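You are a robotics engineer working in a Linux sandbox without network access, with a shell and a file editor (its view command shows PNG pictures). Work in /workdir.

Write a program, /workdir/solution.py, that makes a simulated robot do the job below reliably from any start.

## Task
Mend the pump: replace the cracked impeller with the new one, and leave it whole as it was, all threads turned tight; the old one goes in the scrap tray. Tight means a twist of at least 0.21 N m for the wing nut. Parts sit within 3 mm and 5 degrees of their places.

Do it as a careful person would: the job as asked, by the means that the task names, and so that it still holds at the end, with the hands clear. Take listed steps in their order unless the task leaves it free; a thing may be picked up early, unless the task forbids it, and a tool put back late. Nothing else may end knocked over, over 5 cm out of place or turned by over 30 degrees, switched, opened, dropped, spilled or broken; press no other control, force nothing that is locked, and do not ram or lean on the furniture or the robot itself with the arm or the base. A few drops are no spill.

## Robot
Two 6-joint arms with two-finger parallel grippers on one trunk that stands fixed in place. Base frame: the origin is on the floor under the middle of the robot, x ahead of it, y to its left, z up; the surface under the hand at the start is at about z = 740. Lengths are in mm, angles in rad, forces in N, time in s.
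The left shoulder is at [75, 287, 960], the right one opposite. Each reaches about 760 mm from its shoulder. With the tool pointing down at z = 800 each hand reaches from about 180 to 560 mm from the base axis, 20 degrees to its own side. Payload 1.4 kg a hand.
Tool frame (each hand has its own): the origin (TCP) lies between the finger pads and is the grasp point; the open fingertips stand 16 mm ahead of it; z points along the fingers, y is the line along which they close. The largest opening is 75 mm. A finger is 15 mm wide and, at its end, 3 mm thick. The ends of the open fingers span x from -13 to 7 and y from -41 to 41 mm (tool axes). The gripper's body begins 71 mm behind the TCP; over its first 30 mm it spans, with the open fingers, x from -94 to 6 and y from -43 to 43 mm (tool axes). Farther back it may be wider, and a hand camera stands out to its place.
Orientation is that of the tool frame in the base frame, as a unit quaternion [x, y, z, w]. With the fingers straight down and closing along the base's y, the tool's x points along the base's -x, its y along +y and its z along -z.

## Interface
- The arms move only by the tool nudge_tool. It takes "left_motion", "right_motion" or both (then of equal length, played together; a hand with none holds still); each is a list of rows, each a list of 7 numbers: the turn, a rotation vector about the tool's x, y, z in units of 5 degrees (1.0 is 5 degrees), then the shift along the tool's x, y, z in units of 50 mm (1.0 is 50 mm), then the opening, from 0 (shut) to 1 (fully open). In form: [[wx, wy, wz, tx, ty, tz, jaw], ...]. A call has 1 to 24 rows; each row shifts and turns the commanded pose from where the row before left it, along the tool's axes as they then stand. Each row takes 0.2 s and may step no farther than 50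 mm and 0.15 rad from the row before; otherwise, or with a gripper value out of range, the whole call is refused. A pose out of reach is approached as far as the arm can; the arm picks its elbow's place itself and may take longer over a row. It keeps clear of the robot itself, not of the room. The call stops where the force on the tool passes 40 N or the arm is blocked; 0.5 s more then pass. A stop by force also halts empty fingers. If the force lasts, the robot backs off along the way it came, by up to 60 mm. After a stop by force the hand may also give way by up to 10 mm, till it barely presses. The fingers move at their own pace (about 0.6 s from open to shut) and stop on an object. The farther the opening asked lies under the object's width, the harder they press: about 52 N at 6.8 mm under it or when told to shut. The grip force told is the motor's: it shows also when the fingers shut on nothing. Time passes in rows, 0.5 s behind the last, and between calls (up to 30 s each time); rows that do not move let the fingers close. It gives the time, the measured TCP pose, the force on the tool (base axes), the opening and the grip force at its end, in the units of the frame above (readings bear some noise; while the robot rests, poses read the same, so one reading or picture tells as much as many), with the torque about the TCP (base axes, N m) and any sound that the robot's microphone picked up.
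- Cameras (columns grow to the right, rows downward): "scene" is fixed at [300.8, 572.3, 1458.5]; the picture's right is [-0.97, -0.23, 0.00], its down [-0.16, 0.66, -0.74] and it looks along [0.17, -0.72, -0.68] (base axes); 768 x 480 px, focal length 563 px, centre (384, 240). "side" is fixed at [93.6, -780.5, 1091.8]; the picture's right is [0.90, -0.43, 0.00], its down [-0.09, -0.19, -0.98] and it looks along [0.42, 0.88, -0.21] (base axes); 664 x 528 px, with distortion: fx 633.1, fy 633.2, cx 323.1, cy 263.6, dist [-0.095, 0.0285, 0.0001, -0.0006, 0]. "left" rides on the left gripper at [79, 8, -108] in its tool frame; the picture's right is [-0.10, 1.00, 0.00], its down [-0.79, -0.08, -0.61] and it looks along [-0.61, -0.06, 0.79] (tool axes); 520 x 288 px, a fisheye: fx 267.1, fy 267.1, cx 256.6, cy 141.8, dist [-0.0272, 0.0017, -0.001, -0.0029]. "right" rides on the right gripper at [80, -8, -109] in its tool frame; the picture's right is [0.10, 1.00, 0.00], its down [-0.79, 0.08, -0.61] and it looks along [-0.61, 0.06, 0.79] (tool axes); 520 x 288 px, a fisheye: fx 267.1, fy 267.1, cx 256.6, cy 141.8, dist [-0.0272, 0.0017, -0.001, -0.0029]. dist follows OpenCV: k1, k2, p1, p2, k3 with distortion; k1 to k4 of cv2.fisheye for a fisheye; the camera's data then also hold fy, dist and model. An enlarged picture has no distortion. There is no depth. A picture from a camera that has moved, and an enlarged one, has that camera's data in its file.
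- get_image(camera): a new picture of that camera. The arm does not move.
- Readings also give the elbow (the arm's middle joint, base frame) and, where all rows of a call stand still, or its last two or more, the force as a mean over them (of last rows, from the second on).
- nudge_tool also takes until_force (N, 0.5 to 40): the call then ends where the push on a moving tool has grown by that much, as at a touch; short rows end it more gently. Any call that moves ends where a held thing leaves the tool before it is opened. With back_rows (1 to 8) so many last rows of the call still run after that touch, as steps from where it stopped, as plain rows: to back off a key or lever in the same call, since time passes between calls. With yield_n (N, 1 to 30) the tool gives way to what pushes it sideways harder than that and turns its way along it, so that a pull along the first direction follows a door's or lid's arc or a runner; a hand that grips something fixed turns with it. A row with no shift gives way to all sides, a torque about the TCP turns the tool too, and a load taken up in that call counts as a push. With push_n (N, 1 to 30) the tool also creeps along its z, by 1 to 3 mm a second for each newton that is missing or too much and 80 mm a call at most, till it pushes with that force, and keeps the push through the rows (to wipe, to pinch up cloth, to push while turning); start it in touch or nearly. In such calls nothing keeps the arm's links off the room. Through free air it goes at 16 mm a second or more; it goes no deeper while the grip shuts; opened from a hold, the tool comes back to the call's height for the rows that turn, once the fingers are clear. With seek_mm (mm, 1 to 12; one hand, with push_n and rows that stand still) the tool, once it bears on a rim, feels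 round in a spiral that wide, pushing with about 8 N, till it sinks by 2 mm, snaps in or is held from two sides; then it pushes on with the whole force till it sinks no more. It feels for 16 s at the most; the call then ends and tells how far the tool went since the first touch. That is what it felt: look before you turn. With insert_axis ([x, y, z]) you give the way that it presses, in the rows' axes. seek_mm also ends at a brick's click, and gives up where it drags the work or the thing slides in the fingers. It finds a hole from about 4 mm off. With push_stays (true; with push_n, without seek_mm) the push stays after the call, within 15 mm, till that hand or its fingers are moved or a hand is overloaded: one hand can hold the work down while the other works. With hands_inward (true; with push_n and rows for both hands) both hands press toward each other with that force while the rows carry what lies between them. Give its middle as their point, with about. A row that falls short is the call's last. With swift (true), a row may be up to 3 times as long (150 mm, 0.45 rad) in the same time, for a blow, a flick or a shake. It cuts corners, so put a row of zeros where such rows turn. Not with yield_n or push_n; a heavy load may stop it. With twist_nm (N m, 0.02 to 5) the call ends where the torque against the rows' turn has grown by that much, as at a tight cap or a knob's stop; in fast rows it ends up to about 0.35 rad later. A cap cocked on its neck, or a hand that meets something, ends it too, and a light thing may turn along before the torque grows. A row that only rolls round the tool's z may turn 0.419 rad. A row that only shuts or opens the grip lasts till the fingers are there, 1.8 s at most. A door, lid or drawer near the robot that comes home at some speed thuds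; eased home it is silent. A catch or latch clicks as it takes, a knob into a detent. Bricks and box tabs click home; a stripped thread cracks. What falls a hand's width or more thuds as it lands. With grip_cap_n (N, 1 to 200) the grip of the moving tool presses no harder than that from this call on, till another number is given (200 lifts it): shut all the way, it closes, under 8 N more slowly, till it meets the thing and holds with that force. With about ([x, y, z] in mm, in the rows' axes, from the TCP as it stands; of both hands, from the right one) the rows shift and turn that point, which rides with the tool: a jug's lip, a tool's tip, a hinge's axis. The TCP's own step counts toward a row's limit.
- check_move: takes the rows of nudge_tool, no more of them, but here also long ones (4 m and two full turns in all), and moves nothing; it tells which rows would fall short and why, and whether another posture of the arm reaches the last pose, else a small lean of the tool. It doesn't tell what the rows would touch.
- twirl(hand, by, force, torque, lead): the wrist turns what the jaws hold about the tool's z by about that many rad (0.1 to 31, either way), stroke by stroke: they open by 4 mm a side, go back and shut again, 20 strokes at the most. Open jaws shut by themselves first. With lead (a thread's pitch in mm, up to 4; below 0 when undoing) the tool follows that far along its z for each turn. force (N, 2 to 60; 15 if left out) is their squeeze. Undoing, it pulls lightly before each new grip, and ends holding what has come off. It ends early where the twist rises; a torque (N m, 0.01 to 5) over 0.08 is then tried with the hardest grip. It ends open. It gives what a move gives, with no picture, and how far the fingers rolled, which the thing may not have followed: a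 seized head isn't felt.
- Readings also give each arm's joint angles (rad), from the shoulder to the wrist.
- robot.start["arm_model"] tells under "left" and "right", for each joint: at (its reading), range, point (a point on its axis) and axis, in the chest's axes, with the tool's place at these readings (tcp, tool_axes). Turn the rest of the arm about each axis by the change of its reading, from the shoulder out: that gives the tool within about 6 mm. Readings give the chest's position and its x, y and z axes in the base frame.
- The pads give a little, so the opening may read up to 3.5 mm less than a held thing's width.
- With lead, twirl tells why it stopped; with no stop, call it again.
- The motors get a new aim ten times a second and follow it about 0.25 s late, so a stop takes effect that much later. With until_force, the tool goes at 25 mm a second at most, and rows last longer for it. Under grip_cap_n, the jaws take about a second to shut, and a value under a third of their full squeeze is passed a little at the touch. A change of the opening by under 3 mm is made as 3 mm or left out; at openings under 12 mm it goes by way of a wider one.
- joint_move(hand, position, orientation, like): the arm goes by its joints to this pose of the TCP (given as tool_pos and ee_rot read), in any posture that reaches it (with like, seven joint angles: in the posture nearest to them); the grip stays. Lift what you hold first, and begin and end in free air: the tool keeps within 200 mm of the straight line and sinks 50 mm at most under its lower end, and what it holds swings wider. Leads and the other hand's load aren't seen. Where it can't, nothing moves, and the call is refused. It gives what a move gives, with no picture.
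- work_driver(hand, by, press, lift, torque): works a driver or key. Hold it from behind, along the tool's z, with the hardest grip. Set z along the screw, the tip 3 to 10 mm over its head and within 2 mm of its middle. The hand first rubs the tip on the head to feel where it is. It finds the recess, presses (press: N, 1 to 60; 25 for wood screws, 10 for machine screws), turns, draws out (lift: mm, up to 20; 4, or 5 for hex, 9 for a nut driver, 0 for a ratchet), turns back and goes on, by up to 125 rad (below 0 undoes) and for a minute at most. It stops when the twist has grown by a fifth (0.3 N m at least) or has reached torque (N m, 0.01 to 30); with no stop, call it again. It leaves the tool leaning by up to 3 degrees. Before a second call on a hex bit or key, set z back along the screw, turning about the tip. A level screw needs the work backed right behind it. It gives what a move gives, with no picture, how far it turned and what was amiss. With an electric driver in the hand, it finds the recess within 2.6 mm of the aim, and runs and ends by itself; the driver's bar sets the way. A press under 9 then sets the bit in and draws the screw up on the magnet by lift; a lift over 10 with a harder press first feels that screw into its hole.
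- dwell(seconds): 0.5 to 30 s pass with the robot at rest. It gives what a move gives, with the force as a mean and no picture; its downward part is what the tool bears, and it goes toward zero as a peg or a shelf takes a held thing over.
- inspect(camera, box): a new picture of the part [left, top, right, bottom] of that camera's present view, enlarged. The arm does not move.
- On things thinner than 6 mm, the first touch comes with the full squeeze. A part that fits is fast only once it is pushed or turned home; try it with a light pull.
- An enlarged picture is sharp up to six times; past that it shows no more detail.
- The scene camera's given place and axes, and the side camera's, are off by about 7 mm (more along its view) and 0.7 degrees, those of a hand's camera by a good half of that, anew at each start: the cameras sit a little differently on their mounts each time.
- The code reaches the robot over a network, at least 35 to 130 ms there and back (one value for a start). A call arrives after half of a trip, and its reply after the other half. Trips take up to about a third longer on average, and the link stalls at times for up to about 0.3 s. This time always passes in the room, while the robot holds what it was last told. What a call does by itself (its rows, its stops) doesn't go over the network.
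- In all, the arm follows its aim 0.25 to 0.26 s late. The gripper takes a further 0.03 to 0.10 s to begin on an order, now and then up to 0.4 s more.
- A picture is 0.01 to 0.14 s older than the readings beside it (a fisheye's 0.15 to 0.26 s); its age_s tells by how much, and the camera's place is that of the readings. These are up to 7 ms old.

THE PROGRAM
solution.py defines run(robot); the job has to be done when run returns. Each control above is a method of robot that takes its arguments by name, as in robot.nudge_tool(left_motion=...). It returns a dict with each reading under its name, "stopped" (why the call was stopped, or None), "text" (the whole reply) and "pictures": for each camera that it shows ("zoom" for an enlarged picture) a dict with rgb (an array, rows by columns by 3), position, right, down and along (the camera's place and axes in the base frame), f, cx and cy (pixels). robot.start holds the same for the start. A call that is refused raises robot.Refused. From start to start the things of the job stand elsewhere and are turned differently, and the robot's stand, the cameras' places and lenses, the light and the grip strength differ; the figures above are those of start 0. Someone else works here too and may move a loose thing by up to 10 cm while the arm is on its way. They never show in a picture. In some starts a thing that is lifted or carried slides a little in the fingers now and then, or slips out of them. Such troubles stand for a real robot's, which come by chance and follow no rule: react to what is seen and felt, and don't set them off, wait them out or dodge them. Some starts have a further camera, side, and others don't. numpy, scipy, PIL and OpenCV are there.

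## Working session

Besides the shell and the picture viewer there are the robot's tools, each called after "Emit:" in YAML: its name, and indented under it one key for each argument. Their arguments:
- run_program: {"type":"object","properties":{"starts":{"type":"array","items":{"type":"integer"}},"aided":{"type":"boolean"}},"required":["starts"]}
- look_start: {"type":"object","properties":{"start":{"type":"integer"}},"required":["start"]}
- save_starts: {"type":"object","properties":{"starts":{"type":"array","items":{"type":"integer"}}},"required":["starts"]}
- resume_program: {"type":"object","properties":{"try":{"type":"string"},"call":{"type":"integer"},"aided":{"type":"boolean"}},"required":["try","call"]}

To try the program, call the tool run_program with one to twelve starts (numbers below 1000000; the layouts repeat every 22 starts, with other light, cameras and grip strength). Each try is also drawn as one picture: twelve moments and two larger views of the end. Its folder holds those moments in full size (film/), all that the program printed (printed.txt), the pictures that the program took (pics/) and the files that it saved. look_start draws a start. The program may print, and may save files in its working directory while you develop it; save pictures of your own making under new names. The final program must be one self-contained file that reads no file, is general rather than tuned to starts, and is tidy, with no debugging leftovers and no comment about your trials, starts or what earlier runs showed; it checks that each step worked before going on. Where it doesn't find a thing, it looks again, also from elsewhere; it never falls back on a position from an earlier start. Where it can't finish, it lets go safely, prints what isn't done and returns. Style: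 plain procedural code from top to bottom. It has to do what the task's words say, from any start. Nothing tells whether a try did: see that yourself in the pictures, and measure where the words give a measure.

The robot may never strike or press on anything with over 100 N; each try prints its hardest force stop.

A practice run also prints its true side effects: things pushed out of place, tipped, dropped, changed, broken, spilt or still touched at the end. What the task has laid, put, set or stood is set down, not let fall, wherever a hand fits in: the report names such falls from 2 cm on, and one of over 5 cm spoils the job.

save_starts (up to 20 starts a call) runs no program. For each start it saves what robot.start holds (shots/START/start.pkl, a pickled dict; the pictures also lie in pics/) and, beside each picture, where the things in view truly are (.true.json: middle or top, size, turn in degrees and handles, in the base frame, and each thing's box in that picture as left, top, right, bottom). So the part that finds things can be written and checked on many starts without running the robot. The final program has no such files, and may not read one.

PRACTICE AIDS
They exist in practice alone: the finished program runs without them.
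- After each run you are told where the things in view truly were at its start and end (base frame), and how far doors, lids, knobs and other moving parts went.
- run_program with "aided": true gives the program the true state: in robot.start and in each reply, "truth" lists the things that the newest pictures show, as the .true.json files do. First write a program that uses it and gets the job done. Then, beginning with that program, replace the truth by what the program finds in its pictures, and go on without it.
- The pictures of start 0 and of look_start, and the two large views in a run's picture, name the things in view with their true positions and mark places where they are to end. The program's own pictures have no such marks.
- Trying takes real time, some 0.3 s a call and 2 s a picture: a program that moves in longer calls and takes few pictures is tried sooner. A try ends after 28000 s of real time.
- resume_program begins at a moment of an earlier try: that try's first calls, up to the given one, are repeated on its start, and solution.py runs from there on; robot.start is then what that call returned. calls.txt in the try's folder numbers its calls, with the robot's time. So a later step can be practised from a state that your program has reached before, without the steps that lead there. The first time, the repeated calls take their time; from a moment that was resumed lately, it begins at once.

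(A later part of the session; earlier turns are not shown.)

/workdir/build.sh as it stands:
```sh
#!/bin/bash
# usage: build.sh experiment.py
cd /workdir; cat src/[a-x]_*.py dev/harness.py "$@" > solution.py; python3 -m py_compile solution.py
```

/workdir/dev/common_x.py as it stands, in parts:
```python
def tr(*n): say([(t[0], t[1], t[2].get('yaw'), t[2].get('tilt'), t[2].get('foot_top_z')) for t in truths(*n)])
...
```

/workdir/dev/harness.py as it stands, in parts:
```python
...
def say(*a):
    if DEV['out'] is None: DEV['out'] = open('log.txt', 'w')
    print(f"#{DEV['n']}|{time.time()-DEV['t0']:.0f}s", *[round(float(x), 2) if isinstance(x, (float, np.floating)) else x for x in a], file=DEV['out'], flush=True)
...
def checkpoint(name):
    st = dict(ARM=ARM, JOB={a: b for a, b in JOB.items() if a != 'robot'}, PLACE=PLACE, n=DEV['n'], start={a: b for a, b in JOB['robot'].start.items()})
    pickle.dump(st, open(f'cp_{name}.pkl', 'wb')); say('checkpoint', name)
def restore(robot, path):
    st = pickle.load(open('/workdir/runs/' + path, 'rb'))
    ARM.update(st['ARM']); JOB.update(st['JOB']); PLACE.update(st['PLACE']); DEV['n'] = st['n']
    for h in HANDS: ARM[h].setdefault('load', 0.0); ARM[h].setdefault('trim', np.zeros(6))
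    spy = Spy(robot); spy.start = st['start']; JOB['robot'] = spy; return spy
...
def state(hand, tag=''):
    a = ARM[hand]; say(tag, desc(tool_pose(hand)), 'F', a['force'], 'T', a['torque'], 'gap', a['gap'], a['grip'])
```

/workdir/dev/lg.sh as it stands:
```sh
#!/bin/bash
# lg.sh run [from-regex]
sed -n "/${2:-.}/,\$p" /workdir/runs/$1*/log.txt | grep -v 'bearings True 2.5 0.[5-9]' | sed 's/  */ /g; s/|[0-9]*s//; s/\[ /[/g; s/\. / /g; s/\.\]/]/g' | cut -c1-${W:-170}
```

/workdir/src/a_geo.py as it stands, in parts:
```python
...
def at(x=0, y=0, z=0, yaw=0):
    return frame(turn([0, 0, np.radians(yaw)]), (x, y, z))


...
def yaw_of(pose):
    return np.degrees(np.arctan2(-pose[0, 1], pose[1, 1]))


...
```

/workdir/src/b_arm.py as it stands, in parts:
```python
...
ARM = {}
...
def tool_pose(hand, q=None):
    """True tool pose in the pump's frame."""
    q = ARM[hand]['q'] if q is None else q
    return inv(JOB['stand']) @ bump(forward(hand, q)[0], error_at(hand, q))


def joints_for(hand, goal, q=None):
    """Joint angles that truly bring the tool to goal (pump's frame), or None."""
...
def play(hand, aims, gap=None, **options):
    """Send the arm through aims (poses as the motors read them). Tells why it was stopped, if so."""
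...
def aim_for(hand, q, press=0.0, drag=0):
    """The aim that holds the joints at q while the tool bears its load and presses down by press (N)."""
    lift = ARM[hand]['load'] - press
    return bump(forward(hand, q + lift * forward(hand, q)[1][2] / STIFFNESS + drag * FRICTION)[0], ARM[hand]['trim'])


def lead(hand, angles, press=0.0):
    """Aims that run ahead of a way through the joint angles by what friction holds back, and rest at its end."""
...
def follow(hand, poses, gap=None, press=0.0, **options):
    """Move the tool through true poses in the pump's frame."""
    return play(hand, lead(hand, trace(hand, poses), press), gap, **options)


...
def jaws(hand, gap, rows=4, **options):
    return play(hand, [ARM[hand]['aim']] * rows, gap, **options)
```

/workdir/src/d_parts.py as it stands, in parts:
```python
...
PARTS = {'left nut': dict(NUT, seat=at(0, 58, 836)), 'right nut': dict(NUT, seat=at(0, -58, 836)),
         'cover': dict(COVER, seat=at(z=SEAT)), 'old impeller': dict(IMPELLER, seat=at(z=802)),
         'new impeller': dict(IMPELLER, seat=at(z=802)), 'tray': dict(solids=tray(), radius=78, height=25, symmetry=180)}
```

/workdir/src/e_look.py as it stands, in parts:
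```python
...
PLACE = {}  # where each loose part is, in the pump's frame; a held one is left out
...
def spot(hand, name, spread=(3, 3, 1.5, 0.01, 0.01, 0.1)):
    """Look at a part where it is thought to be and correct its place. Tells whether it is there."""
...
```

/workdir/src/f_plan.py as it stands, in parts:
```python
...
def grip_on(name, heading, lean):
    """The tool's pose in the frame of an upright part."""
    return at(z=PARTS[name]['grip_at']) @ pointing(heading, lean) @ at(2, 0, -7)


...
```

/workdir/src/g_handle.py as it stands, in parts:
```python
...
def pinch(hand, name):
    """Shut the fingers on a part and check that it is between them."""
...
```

```bash
cd /workdir && cat > dev/e12.py <<'E'
def run(robot):
    robot = restore(robot, '021_start0/cp_five.pkl'); say('begin')
    h, name = 'right', 'right nut'; a = ARM[h]; S = PARTS[name]['seat']; G = grip_on(name, 0, 15); yaw = 100.5; rise = 1.4
    def regrip():
        jaws(h, 44, 1)
        follow(h, [S @ at(z=rise, yaw=yaw - 180 * t) @ G for t in np.linspace(1, 0, 9)[1:]], swift=True)
        spot(h, name, (.7, .7, 1.5, .01, .01, .05)); pinch(h, name)
    for i in range(2):
        follow(h, [S @ at(z=rise - t / 2, yaw=yaw - 180.5 * t) @ G for t in np.linspace(0, 1, 9)[1:]], swift=True); rise -= .5; state(h, 'turned'); regrip()
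    checkpoint('six')
    for stroke in range(3):
        y = yaw
        while y > yaw - 180:
            step = 10 if abs(a['torque'][2]) < .15 else 2
            y = max(y - step, yaw - 180)
            follow(h, [S @ at(z=rise, yaw=y + step / 2) @ G, S @ at(z=rise, yaw=y) @ G])
            play(h, [lead(h, [joints_for(h, S @ at(z=rise, yaw=y) @ G)])[-1]] * 2)
            say(round(y, 1), 'read', round(yaw_of(tool_pose(h)), 1), 'T', a['torque'], 'F', a['force'].round(), a['gap'])
            if abs(a['torque'][2]) > .75:
                play(h, [aim_for(h, a['q'])] * 2); state(h, 'relaxed'); jaws(h, 44, 1); PLACE[name] = S @ at(yaw=yaw_of(tool_pose(h)))
                spot(h, name, (.7, .7, 1.5, .01, .01, .15)); tr('nut'); return
        rise -= .5; regrip()
E
./build.sh dev/common_x.py dev/e12.py
```

```text
(no output)
```

Emit:
resume_program:
  try: "021_start0"
  call: 545
  aided: true

```text
start 0: the program crashed; ended at 950 s after 134 calls; force stops 0; side effects: seapump nut2 is still touched; picture: runs/022_start0/film.png
truly, at the start (base frame, mm): new impeller middle [436.0, 197.0, 774.0], turned -101.0 degrees; pump cover middle [455.0, -50.0, 843.0], turned -90.0 degrees; wing nut middle [455.0, 8.0, 846.0], turned -90.0 degrees; wing nut middle [455.0, -108.0, 846.0], turned -90.0 degrees; scrap tray top [525.0, -280.0, 756.0], turned -90.0 degrees; pump body middle [455.0, -50.0, 801.0], turned -90.0 degrees; pump work board middle [455.0, -50.0, 750.0], turned -90.0 degrees; scrap tray middle [525.0, -280.0, 764.0], turned -90.0 degrees
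truly, at the end (base frame, mm): new impeller middle [456.0, -51.0, 824.0], turned -90.0 degrees; pump cover middle [455.0, -51.0, 844.0], turned -90.0 degrees; wing nut middle [346.0, 68.0, 762.0], turned -113.0 degrees; wing nut middle [455.0, -108.0, 846.0], turned 124.0 degrees; cracked impeller middle [524.0, -281.0, 778.0], turned -90.0 degrees; scrap tray top [525.0, -280.0, 756.0], turned -90.0 degrees; pump body middle [455.0, -50.0, 801.0], turned -90.0 degrees; pump work board middle [455.0, -50.0, 750.0], turned -90.0 degrees; scrap tray middle [525.0, -280.0, 764.0], turned -90.0 degrees; pump leaflet middle [779.0, -47.0, 873.0], turned -90.0 degrees; lamp work board middle [450.0, -50.0, 516.0], turned -90.0 degrees
Traceback (most recent call last):
  File "solution.py", line 1036, in run
    rise -= .5; regrip()
                ~~~~~~^^
  File "solution.py", line 1021, in regrip
    spot(h, name, (.7, .7, 1.5, .01, .01, .05)); pinch(h, name)
                                                 ~~~~~^^^^^^^^^
  File "solution.py", line 998, in outer
    try: r = inner(*a, **k)
             ~~~~~^^^^^^^^^
  File "solution.py", line 841, in pinch
    raise Trouble('the fingers did not close on the %s' % name)
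<run_path>.Trouble: the fingers did not close on the right nut
```

```bash
cd /workdir && W=200 dev/lg.sh 022 | head -90
```

```text
#545 begin
#546 turned [-0.6 -54.8 857.7] yaw -79.7 tilt 14.5 F [-2.9 -0.4 -0.5] T [0.1 -0.27 0.04] gap 30.8 52.1
#550 spot right nut True 1 0.69 [0.1 -58.5 837 ] yaw 101.4 tilt 0.3 [0.01 -0.19 -0.35 -0.06 0.06 0.76]
#552 turned [-1.1 -55.2 857 ] yaw -79.9 tilt 14.7 F [-4.3 -1 0.6] T [0.11 -0.27 0.02] gap 30.8 51.8
#556 spot right nut True 1 0.72 [0.1 -58.4 836.5] yaw 101.5 tilt 0.4 [-0.02 0.17 -0.55 -0.05 0.13 0.11]
#557 checkpoint six
#559 90.5 read 90.8 T [-0.06 0.06 0 ] F [2 1 -0] 30.8
#561 80.5 read 81.1 T [-0.03 -0.02 0.09] F [2 -0 1] 30.8
#563 70.5 read 71.8 T [-0.09 0 0.12] F [2 2 1] 30.8
#565 60.5 read 61.8 T [-0.02 0.12 0.17] F [2 0 -0] 30.8
#567 58.5 read 60.3 T [-0.03 0 0.21] F [3 1 1] 30.8
#569 56.5 read 58.3 T [-0.13 -0.13 0.23] F [1 1 0] 30.8
#571 54.5 read 56.4 T [-0.01 0.01 0.23] F [1 0 -0] 30.8
#573 52.5 read 54.6 T [-0.02 0.03 0.23] F [2 -1 1] 30.8
#575 50.5 read 52.4 T [-0.01 0.02 0.25] F [3 0 0] 30.8
#577 48.5 read 50.8 T [0.15 0.07 0.27] F [2 -0 0] 30.8
#579 46.5 read 48.7 T [0.19 0.24 0.27] F [4 0 -0] 30.8
#581 44.5 read 46.9 T [0.12 0.26 0.33] F [3 -0 -0] 30.8
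#583 42.5 read 45.0 T [0.06 0.08 0.36] F [4 1 1] 30.8
#585 40.5 read 42.9 T [0.06 0.13 0.39] F [3 1 1] 30.8
#587 38.5 read 41.1 T [0.2 0.16 0.35] F [4 -1 1] 30.8
#589 36.5 read 39.1 T [0.01 0.09 0.37] F [2 0 -0] 30.8
#591 34.5 read 37.0 T [0.08 0.24 0.31] F [5 0 0] 30.8
#593 32.5 read 35.1 T [0.07 0.07 0.34] F [3 -0 -1] 30.8
#595 30.5 read 32.7 T [0.01 0.15 0.31] F [4 2 1] 30.8
#597 28.5 read 30.7 T [0 0.13 0.29] F [1 0 0] 30.8
#599 26.5 read 28.5 T [0.1 0.15 0.27] F [1 0 1] 30.4
#601 24.5 read 26.3 T [0.03 0.05 0.22] F [1 0 0] 30.4
#603 22.5 read 24.0 T [0.05 0.16 0.16] F [2 0 -0] 30.4
#605 20.5 read 21.1 T [-0.02 -0.07 0.05] F [0 0 -0] 30.0
#607 10.5 read 9.1 T [0.07 -0.02 -0.26] F [-1 0 0] 27.3
#609 8.5 read 6.9 T [-0.1 -0.09 -0.12] F [-1 2 5] 12.9
#611 -1.5 read -0.5 T [0.01 0.23 0.07] F [0 1 1] 3.1
#613 -11.5 read -10.4 T [-0.03 0.1 0.1 ] F [-0 0 0] 3.1
#615 -21.5 read -19.8 T [0.04 0.1 0.16] F [-3 0 0] 3.1
#617 -23.5 read -21.7 T [0.03 0.2 0.18] F [-0 1 1] 3.1
#619 -25.5 read -23.5 T [0.07 0.12 0.17] F [-0 1 1] 3.1
#621 -27.5 read -25.5 T [0.04 0.19 0.17] F [-1 2 2] 3.1
#623 -29.5 read -27.4 T [0.08 0.11 0.18] F [-2 1 -0] 3.1
#625 -31.5 read -29.1 T [0.05 0.06 0.23] F [-1 2 1] 3.1
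#627 -33.5 read -31.2 T [0.04 0.22 0.27] F [-2 2 0] 3.1
#629 -35.5 read -33.2 T [0.08 -0.07 0.25] F [-2 0 0] 3.1
#631 -37.5 read -35.2 T [0.19 0.08 0.31] F [0 1 -0] 3.1
#633 -39.5 read -37.1 T [0.15 0.1 0.29] F [0 2 1] 3.1
#635 -41.5 read -38.9 T [0.15 0.05 0.3 ] F [-1 2 0] 3.1
#637 -43.5 read -40.6 T [0.09 0.02 0.32] F [-1 1 -1] 3.1
#639 -45.5 read -42.7 T [0.11 0.04 0.37] F [-1 2 -1] 3.1
#641 -47.5 read -44.6 T [0.15 -0.01 0.37] F [-1 2 -1] 3.1
#643 -49.5 read -46.4 T [0.21 0.07 0.41] F [-1 0 -0] 3.5
#645 -51.5 read -48.5 T [0.17 -0.09 0.35] F [-1 0 -1] 3.1
#647 -53.5 read -50.6 T [0.16 -0.11 0.41] F [-1 1 0] 3.5
#649 -55.5 read -52.5 T [0.18 -0.05 0.37] F [-0 2 0] 3.5
#651 -57.5 read -54.7 T [0.27 0.01 0.43] F [-1 0 0] 3.5
#653 -59.5 read -56.4 T [0.17 -0.19 0.4 ] F [-4 1 -0] 3.5
#655 -61.5 read -58.4 T [0.16 -0.14 0.43] F [1 2 1] 3.9
#657 -63.5 read -60.2 T [0.17 -0.14 0.43] F [-1 1 0] 4.3
#659 -65.5 read -62.4 T [0.16 -0.15 0.39] F [-2 1 0] 4.3
#661 -67.5 read -64.2 T [0.18 -0.26 0.44] F [-5 -1 0] 4.3
#663 -69.5 read -66.3 T [0.12 -0.25 0.45] F [-3 1 0] 4.7
#665 -71.5 read -68.2 T [0.12 -0.29 0.46] F [-4 2 -0] 4.7
#667 -73.5 read -70.6 T [0.11 -0.34 0.42] F [-2 1 -0] 5.1
#669 -75.5 read -72.3 T [0.22 -0.24 0.45] F [-2 1 -0] 5.1
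#671 -77.5 read -74.4 T [0.16 -0.25 0.38] F [-2 1 1] 5.5
#673 -79.5 read -76.4 T [0.08 -0.27 0.4 ] F [-1 2 0] 5.5
#677 spot right nut False 1 0.26 [0.1 -58.4 836.4] yaw 101.3 tilt 0.5 [-0.04 -0.03 -0.01 0.03 0.08 -0.22]
#679 !! pinch the fingers did not close on the right nut
#679 [1.2 -63.5 859.3] yaw 100.4 tilt 14.8 F [-1.1 0 0.8] T [-0.06 0.01 0.1 ] gap 12.9 52.0
```

```bash
cd /workdir && ls -la . src dev && wc -l src/*.py dev/*.py && cat build.sh && cat src/a_geo.py src/b_arm.py
```

```text
.:
total 96
drwxr-xr-x 10 agent agent  4096 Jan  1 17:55 .
drwxr-xr-x 22 root  root   4096 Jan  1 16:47 ..
drwxr-xr-x  2 agent agent  4096 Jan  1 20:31 __pycache__
-rwxr-xr-x  1 agent agent   145 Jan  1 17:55 build.sh
drwxr-xr-x  2 agent agent  4096 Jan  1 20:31 dev
drwxr-xr-x  2 agent agent  4096 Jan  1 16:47 pics
drwxr-xr-x 35 agent agent  4096 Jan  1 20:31 runs
drwxr-xr-x 28 agent agent  4096 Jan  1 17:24 shots
-rw-r--r--  1 agent agent 50442 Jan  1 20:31 solution.py
drwxr-xr-x  2 agent agent  4096 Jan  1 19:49 src
drwxr-xr-x  3 agent agent  4096 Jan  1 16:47 start0
drwxr-xr-x  2 agent agent  4096 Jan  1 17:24 v

dev:
total 67076
drwxr-xr-x  2 agent agent     4096 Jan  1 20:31 .
drwxr-xr-x 10 agent agent     4096 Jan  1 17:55 ..
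-rw-r--r--  1 agent agent     1107 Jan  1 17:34 common.py
-rw-r--r--  1 agent agent     1979 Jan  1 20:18 common_x.py
-rw-r--r--  1 agent agent     1430 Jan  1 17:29 e1.py
-rw-r--r--  1 agent agent      903 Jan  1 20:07 e10.py
-rw-r--r--  1 agent agent     1523 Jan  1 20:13 e11.py
-rw-r--r--  1 agent agent     1373 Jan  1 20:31 e12.py
-rw-r--r--  1 agent agent      345 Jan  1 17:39 e2.py
-rw-r--r--  1 agent agent     1654 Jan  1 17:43 e3.py
-rw-r--r--  1 agent agent      671 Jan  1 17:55 e4.py
-rw-r--r--  1 agent agent     1064 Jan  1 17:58 e5.py
-rw-r--r--  1 agent agent      981 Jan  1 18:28 e6.py
-rw-r--r--  1 agent agent     4107 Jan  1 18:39 e7.py
-rw-r--r--  1 agent agent     3771 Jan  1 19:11 e8.py
-rw-r--r--  1 agent agent     2694 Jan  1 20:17 e9.py
-rw-r--r--  1 agent agent     5340 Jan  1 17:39 geo0.py
-rw-r--r--  1 agent agent     3318 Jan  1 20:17 harness.py
-rw-r--r--  1 agent agent     1318 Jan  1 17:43 k1.py
-rw-r--r--  1 agent agent     1457 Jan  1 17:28 kin0.py
-rw-r--r--  1 agent agent     1423 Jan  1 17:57 kv.py
-rwxr-xr-x  1 agent agent      210 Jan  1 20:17 lg.sh
-rw-r--r--  1 agent agent      858 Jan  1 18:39 m1.py
-rw-r--r--  1 agent agent      390 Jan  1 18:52 m2.py
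-rw-r--r--  1 agent agent     1750 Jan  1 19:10 m3.py
-rw-r--r--  1 agent agent     1806 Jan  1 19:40 m4.py
-rw-r--r--  1 agent agent     3322 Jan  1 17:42 mounts.pkl
-rw-r--r--  1 agent agent     1087 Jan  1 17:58 r1.py
-rw-r--r--  1 agent agent      754 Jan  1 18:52 s1.py
-rw-r--r--  1 agent agent    10046 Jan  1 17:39 shape.pkl
-rw-r--r--  1 agent agent     2175 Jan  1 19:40 shapefit.py
-rw-r--r--  1 agent agent      467 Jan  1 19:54 sub.py
-rw-r--r--  1 agent agent      796 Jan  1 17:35 t1.py
-rw-r--r--  1 agent agent      696 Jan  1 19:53 t10.py
-rw-r--r--  1 agent agent      442 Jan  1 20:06 t11.py
-rw-r--r--  1 agent agent     1194 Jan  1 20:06 t12.py
-rw-r--r--  1 agent agent      788 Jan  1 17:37 t2.py
-rw-r--r--  1 agent agent     3022 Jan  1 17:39 t3.py
-rw-r--r--  1 agent agent      473 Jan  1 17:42 t4.py
-rw-r--r--  1 agent agent     3896 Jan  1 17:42 t5.py
-rw-r--r--  1 agent agent     1893 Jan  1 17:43 t6.py
-rw-r--r--  1 agent agent     1265 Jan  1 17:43 t7.py
-rw-r--r--  1 agent agent     1115 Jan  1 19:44 t8.py
-rw-r--r--  1 agent agent     1320 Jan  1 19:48 t9.py
-rw-r--r--  1 agent agent      190 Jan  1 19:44 v1.py
-rw-r--r--  1 agent agent      378 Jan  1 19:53 v2.py
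-rw-r--r--  1 agent agent      804 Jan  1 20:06 v3.py
-rw-r--r--  1 agent agent 68463871 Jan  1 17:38 views.pkl
-rw-r--r--  1 agent agent     4812 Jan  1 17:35 vis0.py
-rw-r--r--  1 agent agent     2170 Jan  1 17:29 x_base.py

src:
total 68
drwxr-xr-x  2 agent agent  4096 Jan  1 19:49 .
drwxr-xr-x 10 agent agent  4096 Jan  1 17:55 ..
-rw-r--r--  1 agent agent  2011 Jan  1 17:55 a_geo.py
-rw-r--r--  1 agent agent  8974 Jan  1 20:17 b_arm.py
-rw-r--r--  1 agent agent 11492 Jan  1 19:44 c_vis.py
-rw-r--r--  1 agent agent  4659 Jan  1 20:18 d_parts.py
-rw-r--r--  1 agent agent  7004 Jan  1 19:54 e_look.py
-rw-r--r--  1 agent agent  4944 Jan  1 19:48 f_plan.py
-rw-r--r--  1 agent agent  4688 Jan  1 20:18 g_handle.py
    70 src/a_geo.py
   211 src/b_arm.py
   214 src/c_vis.py
    73 src/d_parts.py
   147 src/e_look.py
   109 src/f_plan.py
   120 src/g_handle.py
    23 dev/common.py
    21 dev/common_x.py
    21 dev/e1.py
    15 dev/e10.py
    22 dev/e11.py
    22 dev/e12.py
    10 dev/e2.py
    25 dev/e3.py
    14 dev/e4.py
    21 dev/e5.py
    20 dev/e6.py
    63 dev/e7.py
    59 dev/e8.py
    39 dev/e9.py
    71 dev/geo0.py
    49 dev/harness.py
    25 dev/k1.py
    34 dev/kin0.py
    24 dev/kv.py
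    12 dev/m1.py
     5 dev/m2.py
    21 dev/m3.py
    27 dev/m4.py
    26 dev/r1.py
    16 dev/s1.py
    34 dev/shapefit.py
     8 dev/sub.py
    13 dev/t1.py
    12 dev/t10.py
    10 dev/t11.py
    24 dev/t12.py
    11 dev/t2.py
    48 dev/t3.py
     9 dev/t4.py
    56 dev/t5.py
    29 dev/t6.py
    21 dev/t7.py
    21 dev/t8.py
    20 dev/t9.py
     6 dev/v1.py
     8 dev/v2.py
    16 dev/v3.py
    88 dev/vis0.py
    38 dev/x_base.py
  2101 total
#!/bin/bash
# usage: build.sh experiment.py
cd /workdir; cat src/[a-x]_*.py dev/harness.py "$@" > solution.py; python3 -m py_compile solution.py
import cv2
import numpy as np
from scipy.spatial import ConvexHull
from scipy.spatial.transform import Rotation

# ---------------------------------------------------------------- frames


def turn(vector):
    return cv2.Rodrigues(np.array(vector, float))[0]


def frame(rotation=np.eye(3), place=(0, 0, 0)):
    pose = np.eye(4)
    pose[:3, :3], pose[:3, 3] = rotation, place
    return pose


def at(x=0, y=0, z=0, yaw=0):
    return frame(turn([0, 0, np.radians(yaw)]), (x, y, z))


def inv(pose):
    return frame(pose[:3, :3].T, -pose[:3, :3].T @ pose[:3, 3])


def apply(pose, points):
    return np.asarray(points) @ pose[:3, :3].T + pose[:3, 3]


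def bump(pose, step):
    """Shift a pose and turn it about its own origin, both in the outer axes."""
    return frame(turn(step[3:]) @ pose[:3, :3], pose[:3, 3] + step[:3])


def offset(goal, pose):
    """The step with which bump takes pose to goal."""
    return np.r_[goal[:3, 3] - pose[:3, 3], Rotation.from_matrix(goal[:3, :3] @ pose[:3, :3].T).as_rotvec()]


def line(start, goal, stride=30.0, swing=0.12):
    """Evenly spaced poses on the straight way, without the start."""
    step = offset(goal, start)
    count = int(np.ceil(max(np.linalg.norm(step[:3]) / stride, np.linalg.norm(step[3:]) / swing, 1e-6)))
    return [bump(start, step * (i + 1) / count) for i in range(count)]


def pointing(yaw, lean):
    """Tool axes: fingers down, leaning toward the heading yaw, closing across it (degrees)."""
    return at(yaw=yaw) @ frame(turn([0, -np.radians(lean), 0]) @ np.diag([-1.0, 1, -1]))


def yaw_of(pose):
    return np.degrees(np.arctan2(-pose[0, 1], pose[1, 1]))


def tilt_of(pose):
    return np.degrees(np.arccos(np.clip(pose[2, 2], -1, 1)))


def wrap(angle, period=360):
    return (angle + period / 2) % period - period / 2


def lever(arm):
    """Maps a step of one point of a body to the step of the point that lies arm farther on."""
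    matrix = np.eye(6)
    matrix[:3, 3:] = np.cross(np.eye(3), arm).T
    return matrix


# ---------------------------------------------------------------- arms

HANDS = ('left', 'right')
SIDE = {'left': 1, 'right': -1}
JOINTS = [0, 1, 3, 4, 5, 6]
FRICTION = np.array([4.5, 15, 7, 6, 7, 5]) / 1000  # how far each joint trails its aim, rad
STIFFNESS = np.array([80, 80, 80, 40, 12, 10]) * 1000  # N mm per rad
STRETCHED = 0.3  # the elbow's reading with the arm all but straight
ARM = {}
JOB = {}


class Trouble(Exception):
    """A step did not work out."""


def forward(hand, q):
    """Tool pose as the motors read it, in the base frame, and its Jacobian."""
    arm = ARM[hand]
    rotation, shift = JOB['chest'][:3, :3], JOB['chest'][:3, 3]
    axes, points = [], []
    for axis, point, angle in zip(arm['axes'], arm['points'], q - arm['zero']):
        axes.append(rotation @ axis)
        points.append(rotation @ point + shift)
        rotation = rotation @ turn(axis * angle)
        shift = points[-1] - rotation @ point
    pose = frame(rotation, shift) @ arm['tool']
    return pose, np.r_[np.cross(axes, pose[:3, 3] - points).T, np.array(axes).T]


def inverse(hand, goal, q):
    """Joint angles near q at which the motors read goal, or None."""
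    for _ in range(25):
        pose, jacobian = forward(hand, q)
        change = np.linalg.lstsq(jacobian, offset(goal, pose), rcond=None)[0]
        q = q + change * min(1, 0.4 / max(abs(change).max(), 1e-9))
        if abs(change).max() < 1e-4:
            return q
    return None


# What parts the true tool pose from its reading: joint offsets, the stand and the tool's seat.
SPREAD = np.r_[[0.035] * 6, [12] * 3, [0.04] * 3, [2] * 3, [0.005] * 3]
LOCAL_SPREAD, LOCAL_RANGE = 0.004, 0.45
PLAY, PLAY_RANGE = 0.002, 0.25  # what holds for the newest sighting alone


def influence(pose, jacobian):
    return np.c_[jacobian, lever(pose[:3, 3] - [450, 0, 850]), np.kron(np.eye(2), pose[:3, :3])]


def error_at(hand, q):
    """Step from the read to the true tool pose, as learnt from the pictures so far."""
    arm = ARM[hand]
    if not arm['sightings']:
        return np.zeros(6)
    pose, jacobian = forward(hand, q)
    near = np.exp(-0.5 * ((arm['seen_at'] - q) ** 2).sum(1) / LOCAL_RANGE ** 2)
    fresh = np.exp(-0.5 * ((arm['seen_at'][-1] - q) ** 2).sum() / PLAY_RANGE ** 2) * (PLAY / LOCAL_SPREAD) ** 2
    return influence(pose, jacobian) @ arm['overall'] + jacobian @ (near @ arm['local'] + fresh * arm['local'][-1])


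def learn(hand, q, true_pose, noise):
    """Add a sighting of the true tool pose to the arm's error model, a Gaussian process."""
    arm = ARM[hand]
    pose, jacobian = forward(hand, q)
    axes = np.kron(np.eye(2), JOB['stand'][:3, :3])
    noise = axes @ noise @ axes.T + jacobian @ jacobian.T * PLAY ** 2
    arm['sightings'].append((q, offset(JOB['stand'] @ true_pose, pose), influence(pose, jacobian), noise))
    angles, errors, effects, noises = (np.array(column) for column in zip(*arm['sightings']))
    effect = effects.reshape(-1, len(SPREAD))
    near = np.exp(-0.5 * ((angles[:, None] - angles) ** 2).sum(2) / LOCAL_RANGE ** 2)
    kernel = effect * SPREAD ** 2 @ effect.T + LOCAL_SPREAD ** 2 * np.kron(near, np.ones((6, 6))) * (effect[:, :6] @ effect[:, :6].T)
    for i, block in enumerate(noises):
        kernel[6 * i:6 * i + 6, 6 * i:6 * i + 6] += block
    weights = np.linalg.solve(kernel, errors.ravel())
    arm['seen_at'] = angles
    arm['overall'] = SPREAD ** 2 * (effect.T @ weights)
    arm['local'] = LOCAL_SPREAD ** 2 * np.einsum('nij,ni->nj', effects[:, :, :6], weights.reshape(-1, 6))


def tool_pose(hand, q=None):
    """True tool pose in the pump's frame."""
    q = ARM[hand]['q'] if q is None else q
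    return inv(JOB['stand']) @ bump(forward(hand, q)[0], error_at(hand, q))


def joints_for(hand, goal, q=None):
    """Joint angles that truly bring the tool to goal (pump's frame), or None."""
    q = ARM[hand]['q'] if q is None else q
    for _ in range(3):
        q = inverse(hand, bump(JOB['stand'] @ goal, -error_at(hand, q)), q)
        if q is None:
            return None
    return q


def room(hand, q):
    """How far the joints are from their ends and the elbow from being stretched, rad."""
    if q is None:
        return -1.0
    low, high = ARM[hand]['range'].T
    return min((q - low).min(), (high - q).min(), 0.6 * (q[2] - STRETCHED))


def note(reply):
    for hand in HANDS:
        arm = ARM[hand]
        q = np.array(reply[hand + '_joint angles'])[JOINTS]
        arm['q'] = inverse(hand, frame(forward(hand, q)[0][:3, :3], reply[hand + '_tool_pos']), q)
        arm['gap'], arm['grip'] = reply[hand + '_finger_gap'], reply[hand + '_grip_force']
        axes = JOB['stand'][:3, :3].T
        arm['force'], arm['torque'] = axes @ reply[hand + '_contact_force'], axes @ reply[hand + '_wrist_torque']
    return reply['stopped']


def camera_frame(picture):
    axes = np.array([picture['right'], picture['down'], picture['along']]).T
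    return frame(Rotation.from_matrix(axes).as_matrix(), picture['position'])


def set_up(robot):
    start = robot.start
    JOB.clear()
    JOB.update(robot=robot, stand=np.eye(4), chest=frame(np.array(start['chest axes']).T, start['chest position']))
    for hand in HANDS:
        model = start['arm_model'][hand]
        axes = np.array(model['axis'])[JOINTS]
        ARM[hand] = dict(axes=axes / np.linalg.norm(axes, axis=1)[:, None], points=np.array(model['point'])[JOINTS],
                         zero=np.array(model['at'])[JOINTS], range=np.array(model['range'])[JOINTS],
                         tool=frame(Rotation.from_matrix(np.array(model['tool_axes']).T).as_matrix(), model['tcp']),
                         sightings=[], jaw=1.0, holds=None, load=0.0, trim=np.zeros(6))
    note(start)
    for hand in HANDS:
        arm = ARM[hand]
        arm['aim'] = forward(hand, arm['q'])[0]
        arm['told_mount'] = inv(arm['aim']) @ camera_frame(start['pictures'][hand])
        arm['mount'] = arm['told_mount']


def play(hand, aims, gap=None, **options):
    """Send the arm through aims (poses as the motors read them). Tells why it was stopped, if so."""
    arm = ARM[hand]
    if gap is not None:
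        arm['jaw'] = float(np.clip(gap / 75, 0, 1))
    poses = [arm['aim']]
    for aim in aims:
        poses += line(poses[-1], aim, *((135, 0.435) if options.get('swift') else (45, 0.145)))
    for first in range(0, len(poses) - 1, 24):
        part = poses[first:first + 25]
        steps = [offset(inv(a) @ b, np.eye(4)).round(8) for a, b in zip(part, part[1:])]
        rows = [[*(np.degrees(step[3:]) / 5).tolist(), *(step[:3] / 50).tolist(), arm['jaw']] for step in steps]
        stopped = note(JOB['robot'].nudge_tool(**{hand + '_motion': rows}, **options))
        arm['aim'] = part[-1]
        if stopped:
            reached = forward(hand, arm['q'])[0]
            way = [pose for a, b in zip(part, part[1:]) for pose in line(a, b, 0.5, 0.005)]
            arm['aim'] = min(way, key=lambda pose: np.linalg.norm(offset(pose, reached) * [1, 1, 1, 200, 200, 200]))
            return stopped
    return None


def aim_for(hand, q, press=0.0, drag=0):
    """The aim that holds the joints at q while the tool bears its load and presses down by press (N)."""
    lift = ARM[hand]['load'] - press
    return bump(forward(hand, q + lift * forward(hand, q)[1][2] / STIFFNESS + drag * FRICTION)[0], ARM[hand]['trim'])


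def lead(hand, angles, press=0.0):
    """Aims that run ahead of a way through the joint angles by what friction holds back, and rest at its end."""
    aims, last, drag = [], ARM[hand]['q'], np.zeros(6)
    for q in angles:
        drag = np.clip(drag + (q - last) / (0.35 * FRICTION), -1, 1)
        aims.append(aim_for(hand, q, press, drag))
        last = q
    return aims + [aims[-1], aim_for(hand, last, press)]


def trace(hand, poses):
    angles = [ARM[hand]['q']]
    for pose in poses:
        angles.append(joints_for(hand, pose, angles[-1]))
        if room(hand, angles[-1]) < 0:
            raise Trouble('a pose is out of the %s hand\'s reach' % hand)
    return angles[1:]


def follow(hand, poses, gap=None, press=0.0, **options):
    """Move the tool through true poses in the pump's frame."""
    return play(hand, lead(hand, trace(hand, poses), press), gap, **options)


def move(hand, goal, gap=None, stride=25.0):
    """Go straight to a pose in free air, and learn from the miss how to trim the aims."""
    arm = ARM[hand]
    follow(hand, line(tool_pose(hand), goal, stride), gap)
    miss = offset(JOB['stand'] @ goal, JOB['stand'] @ tool_pose(hand))
    arm['trim'] = arm['trim'] + 0.5 * miss / max(np.linalg.norm(miss[:3]) / 10, 1)


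def swing(hand, q, gap=None):
    """Go to these joint angles, all joints evenly."""
    start = ARM[hand]['q']
    count = int(np.ceil(abs(q - start).max() / 0.09)) + 1
    return play(hand, lead(hand, np.linspace(start, q, count + 1)[1:]), gap)


def jaws(hand, gap, rows=4, **options):
    return play(hand, [ARM[hand]['aim']] * rows, gap, **options)
```

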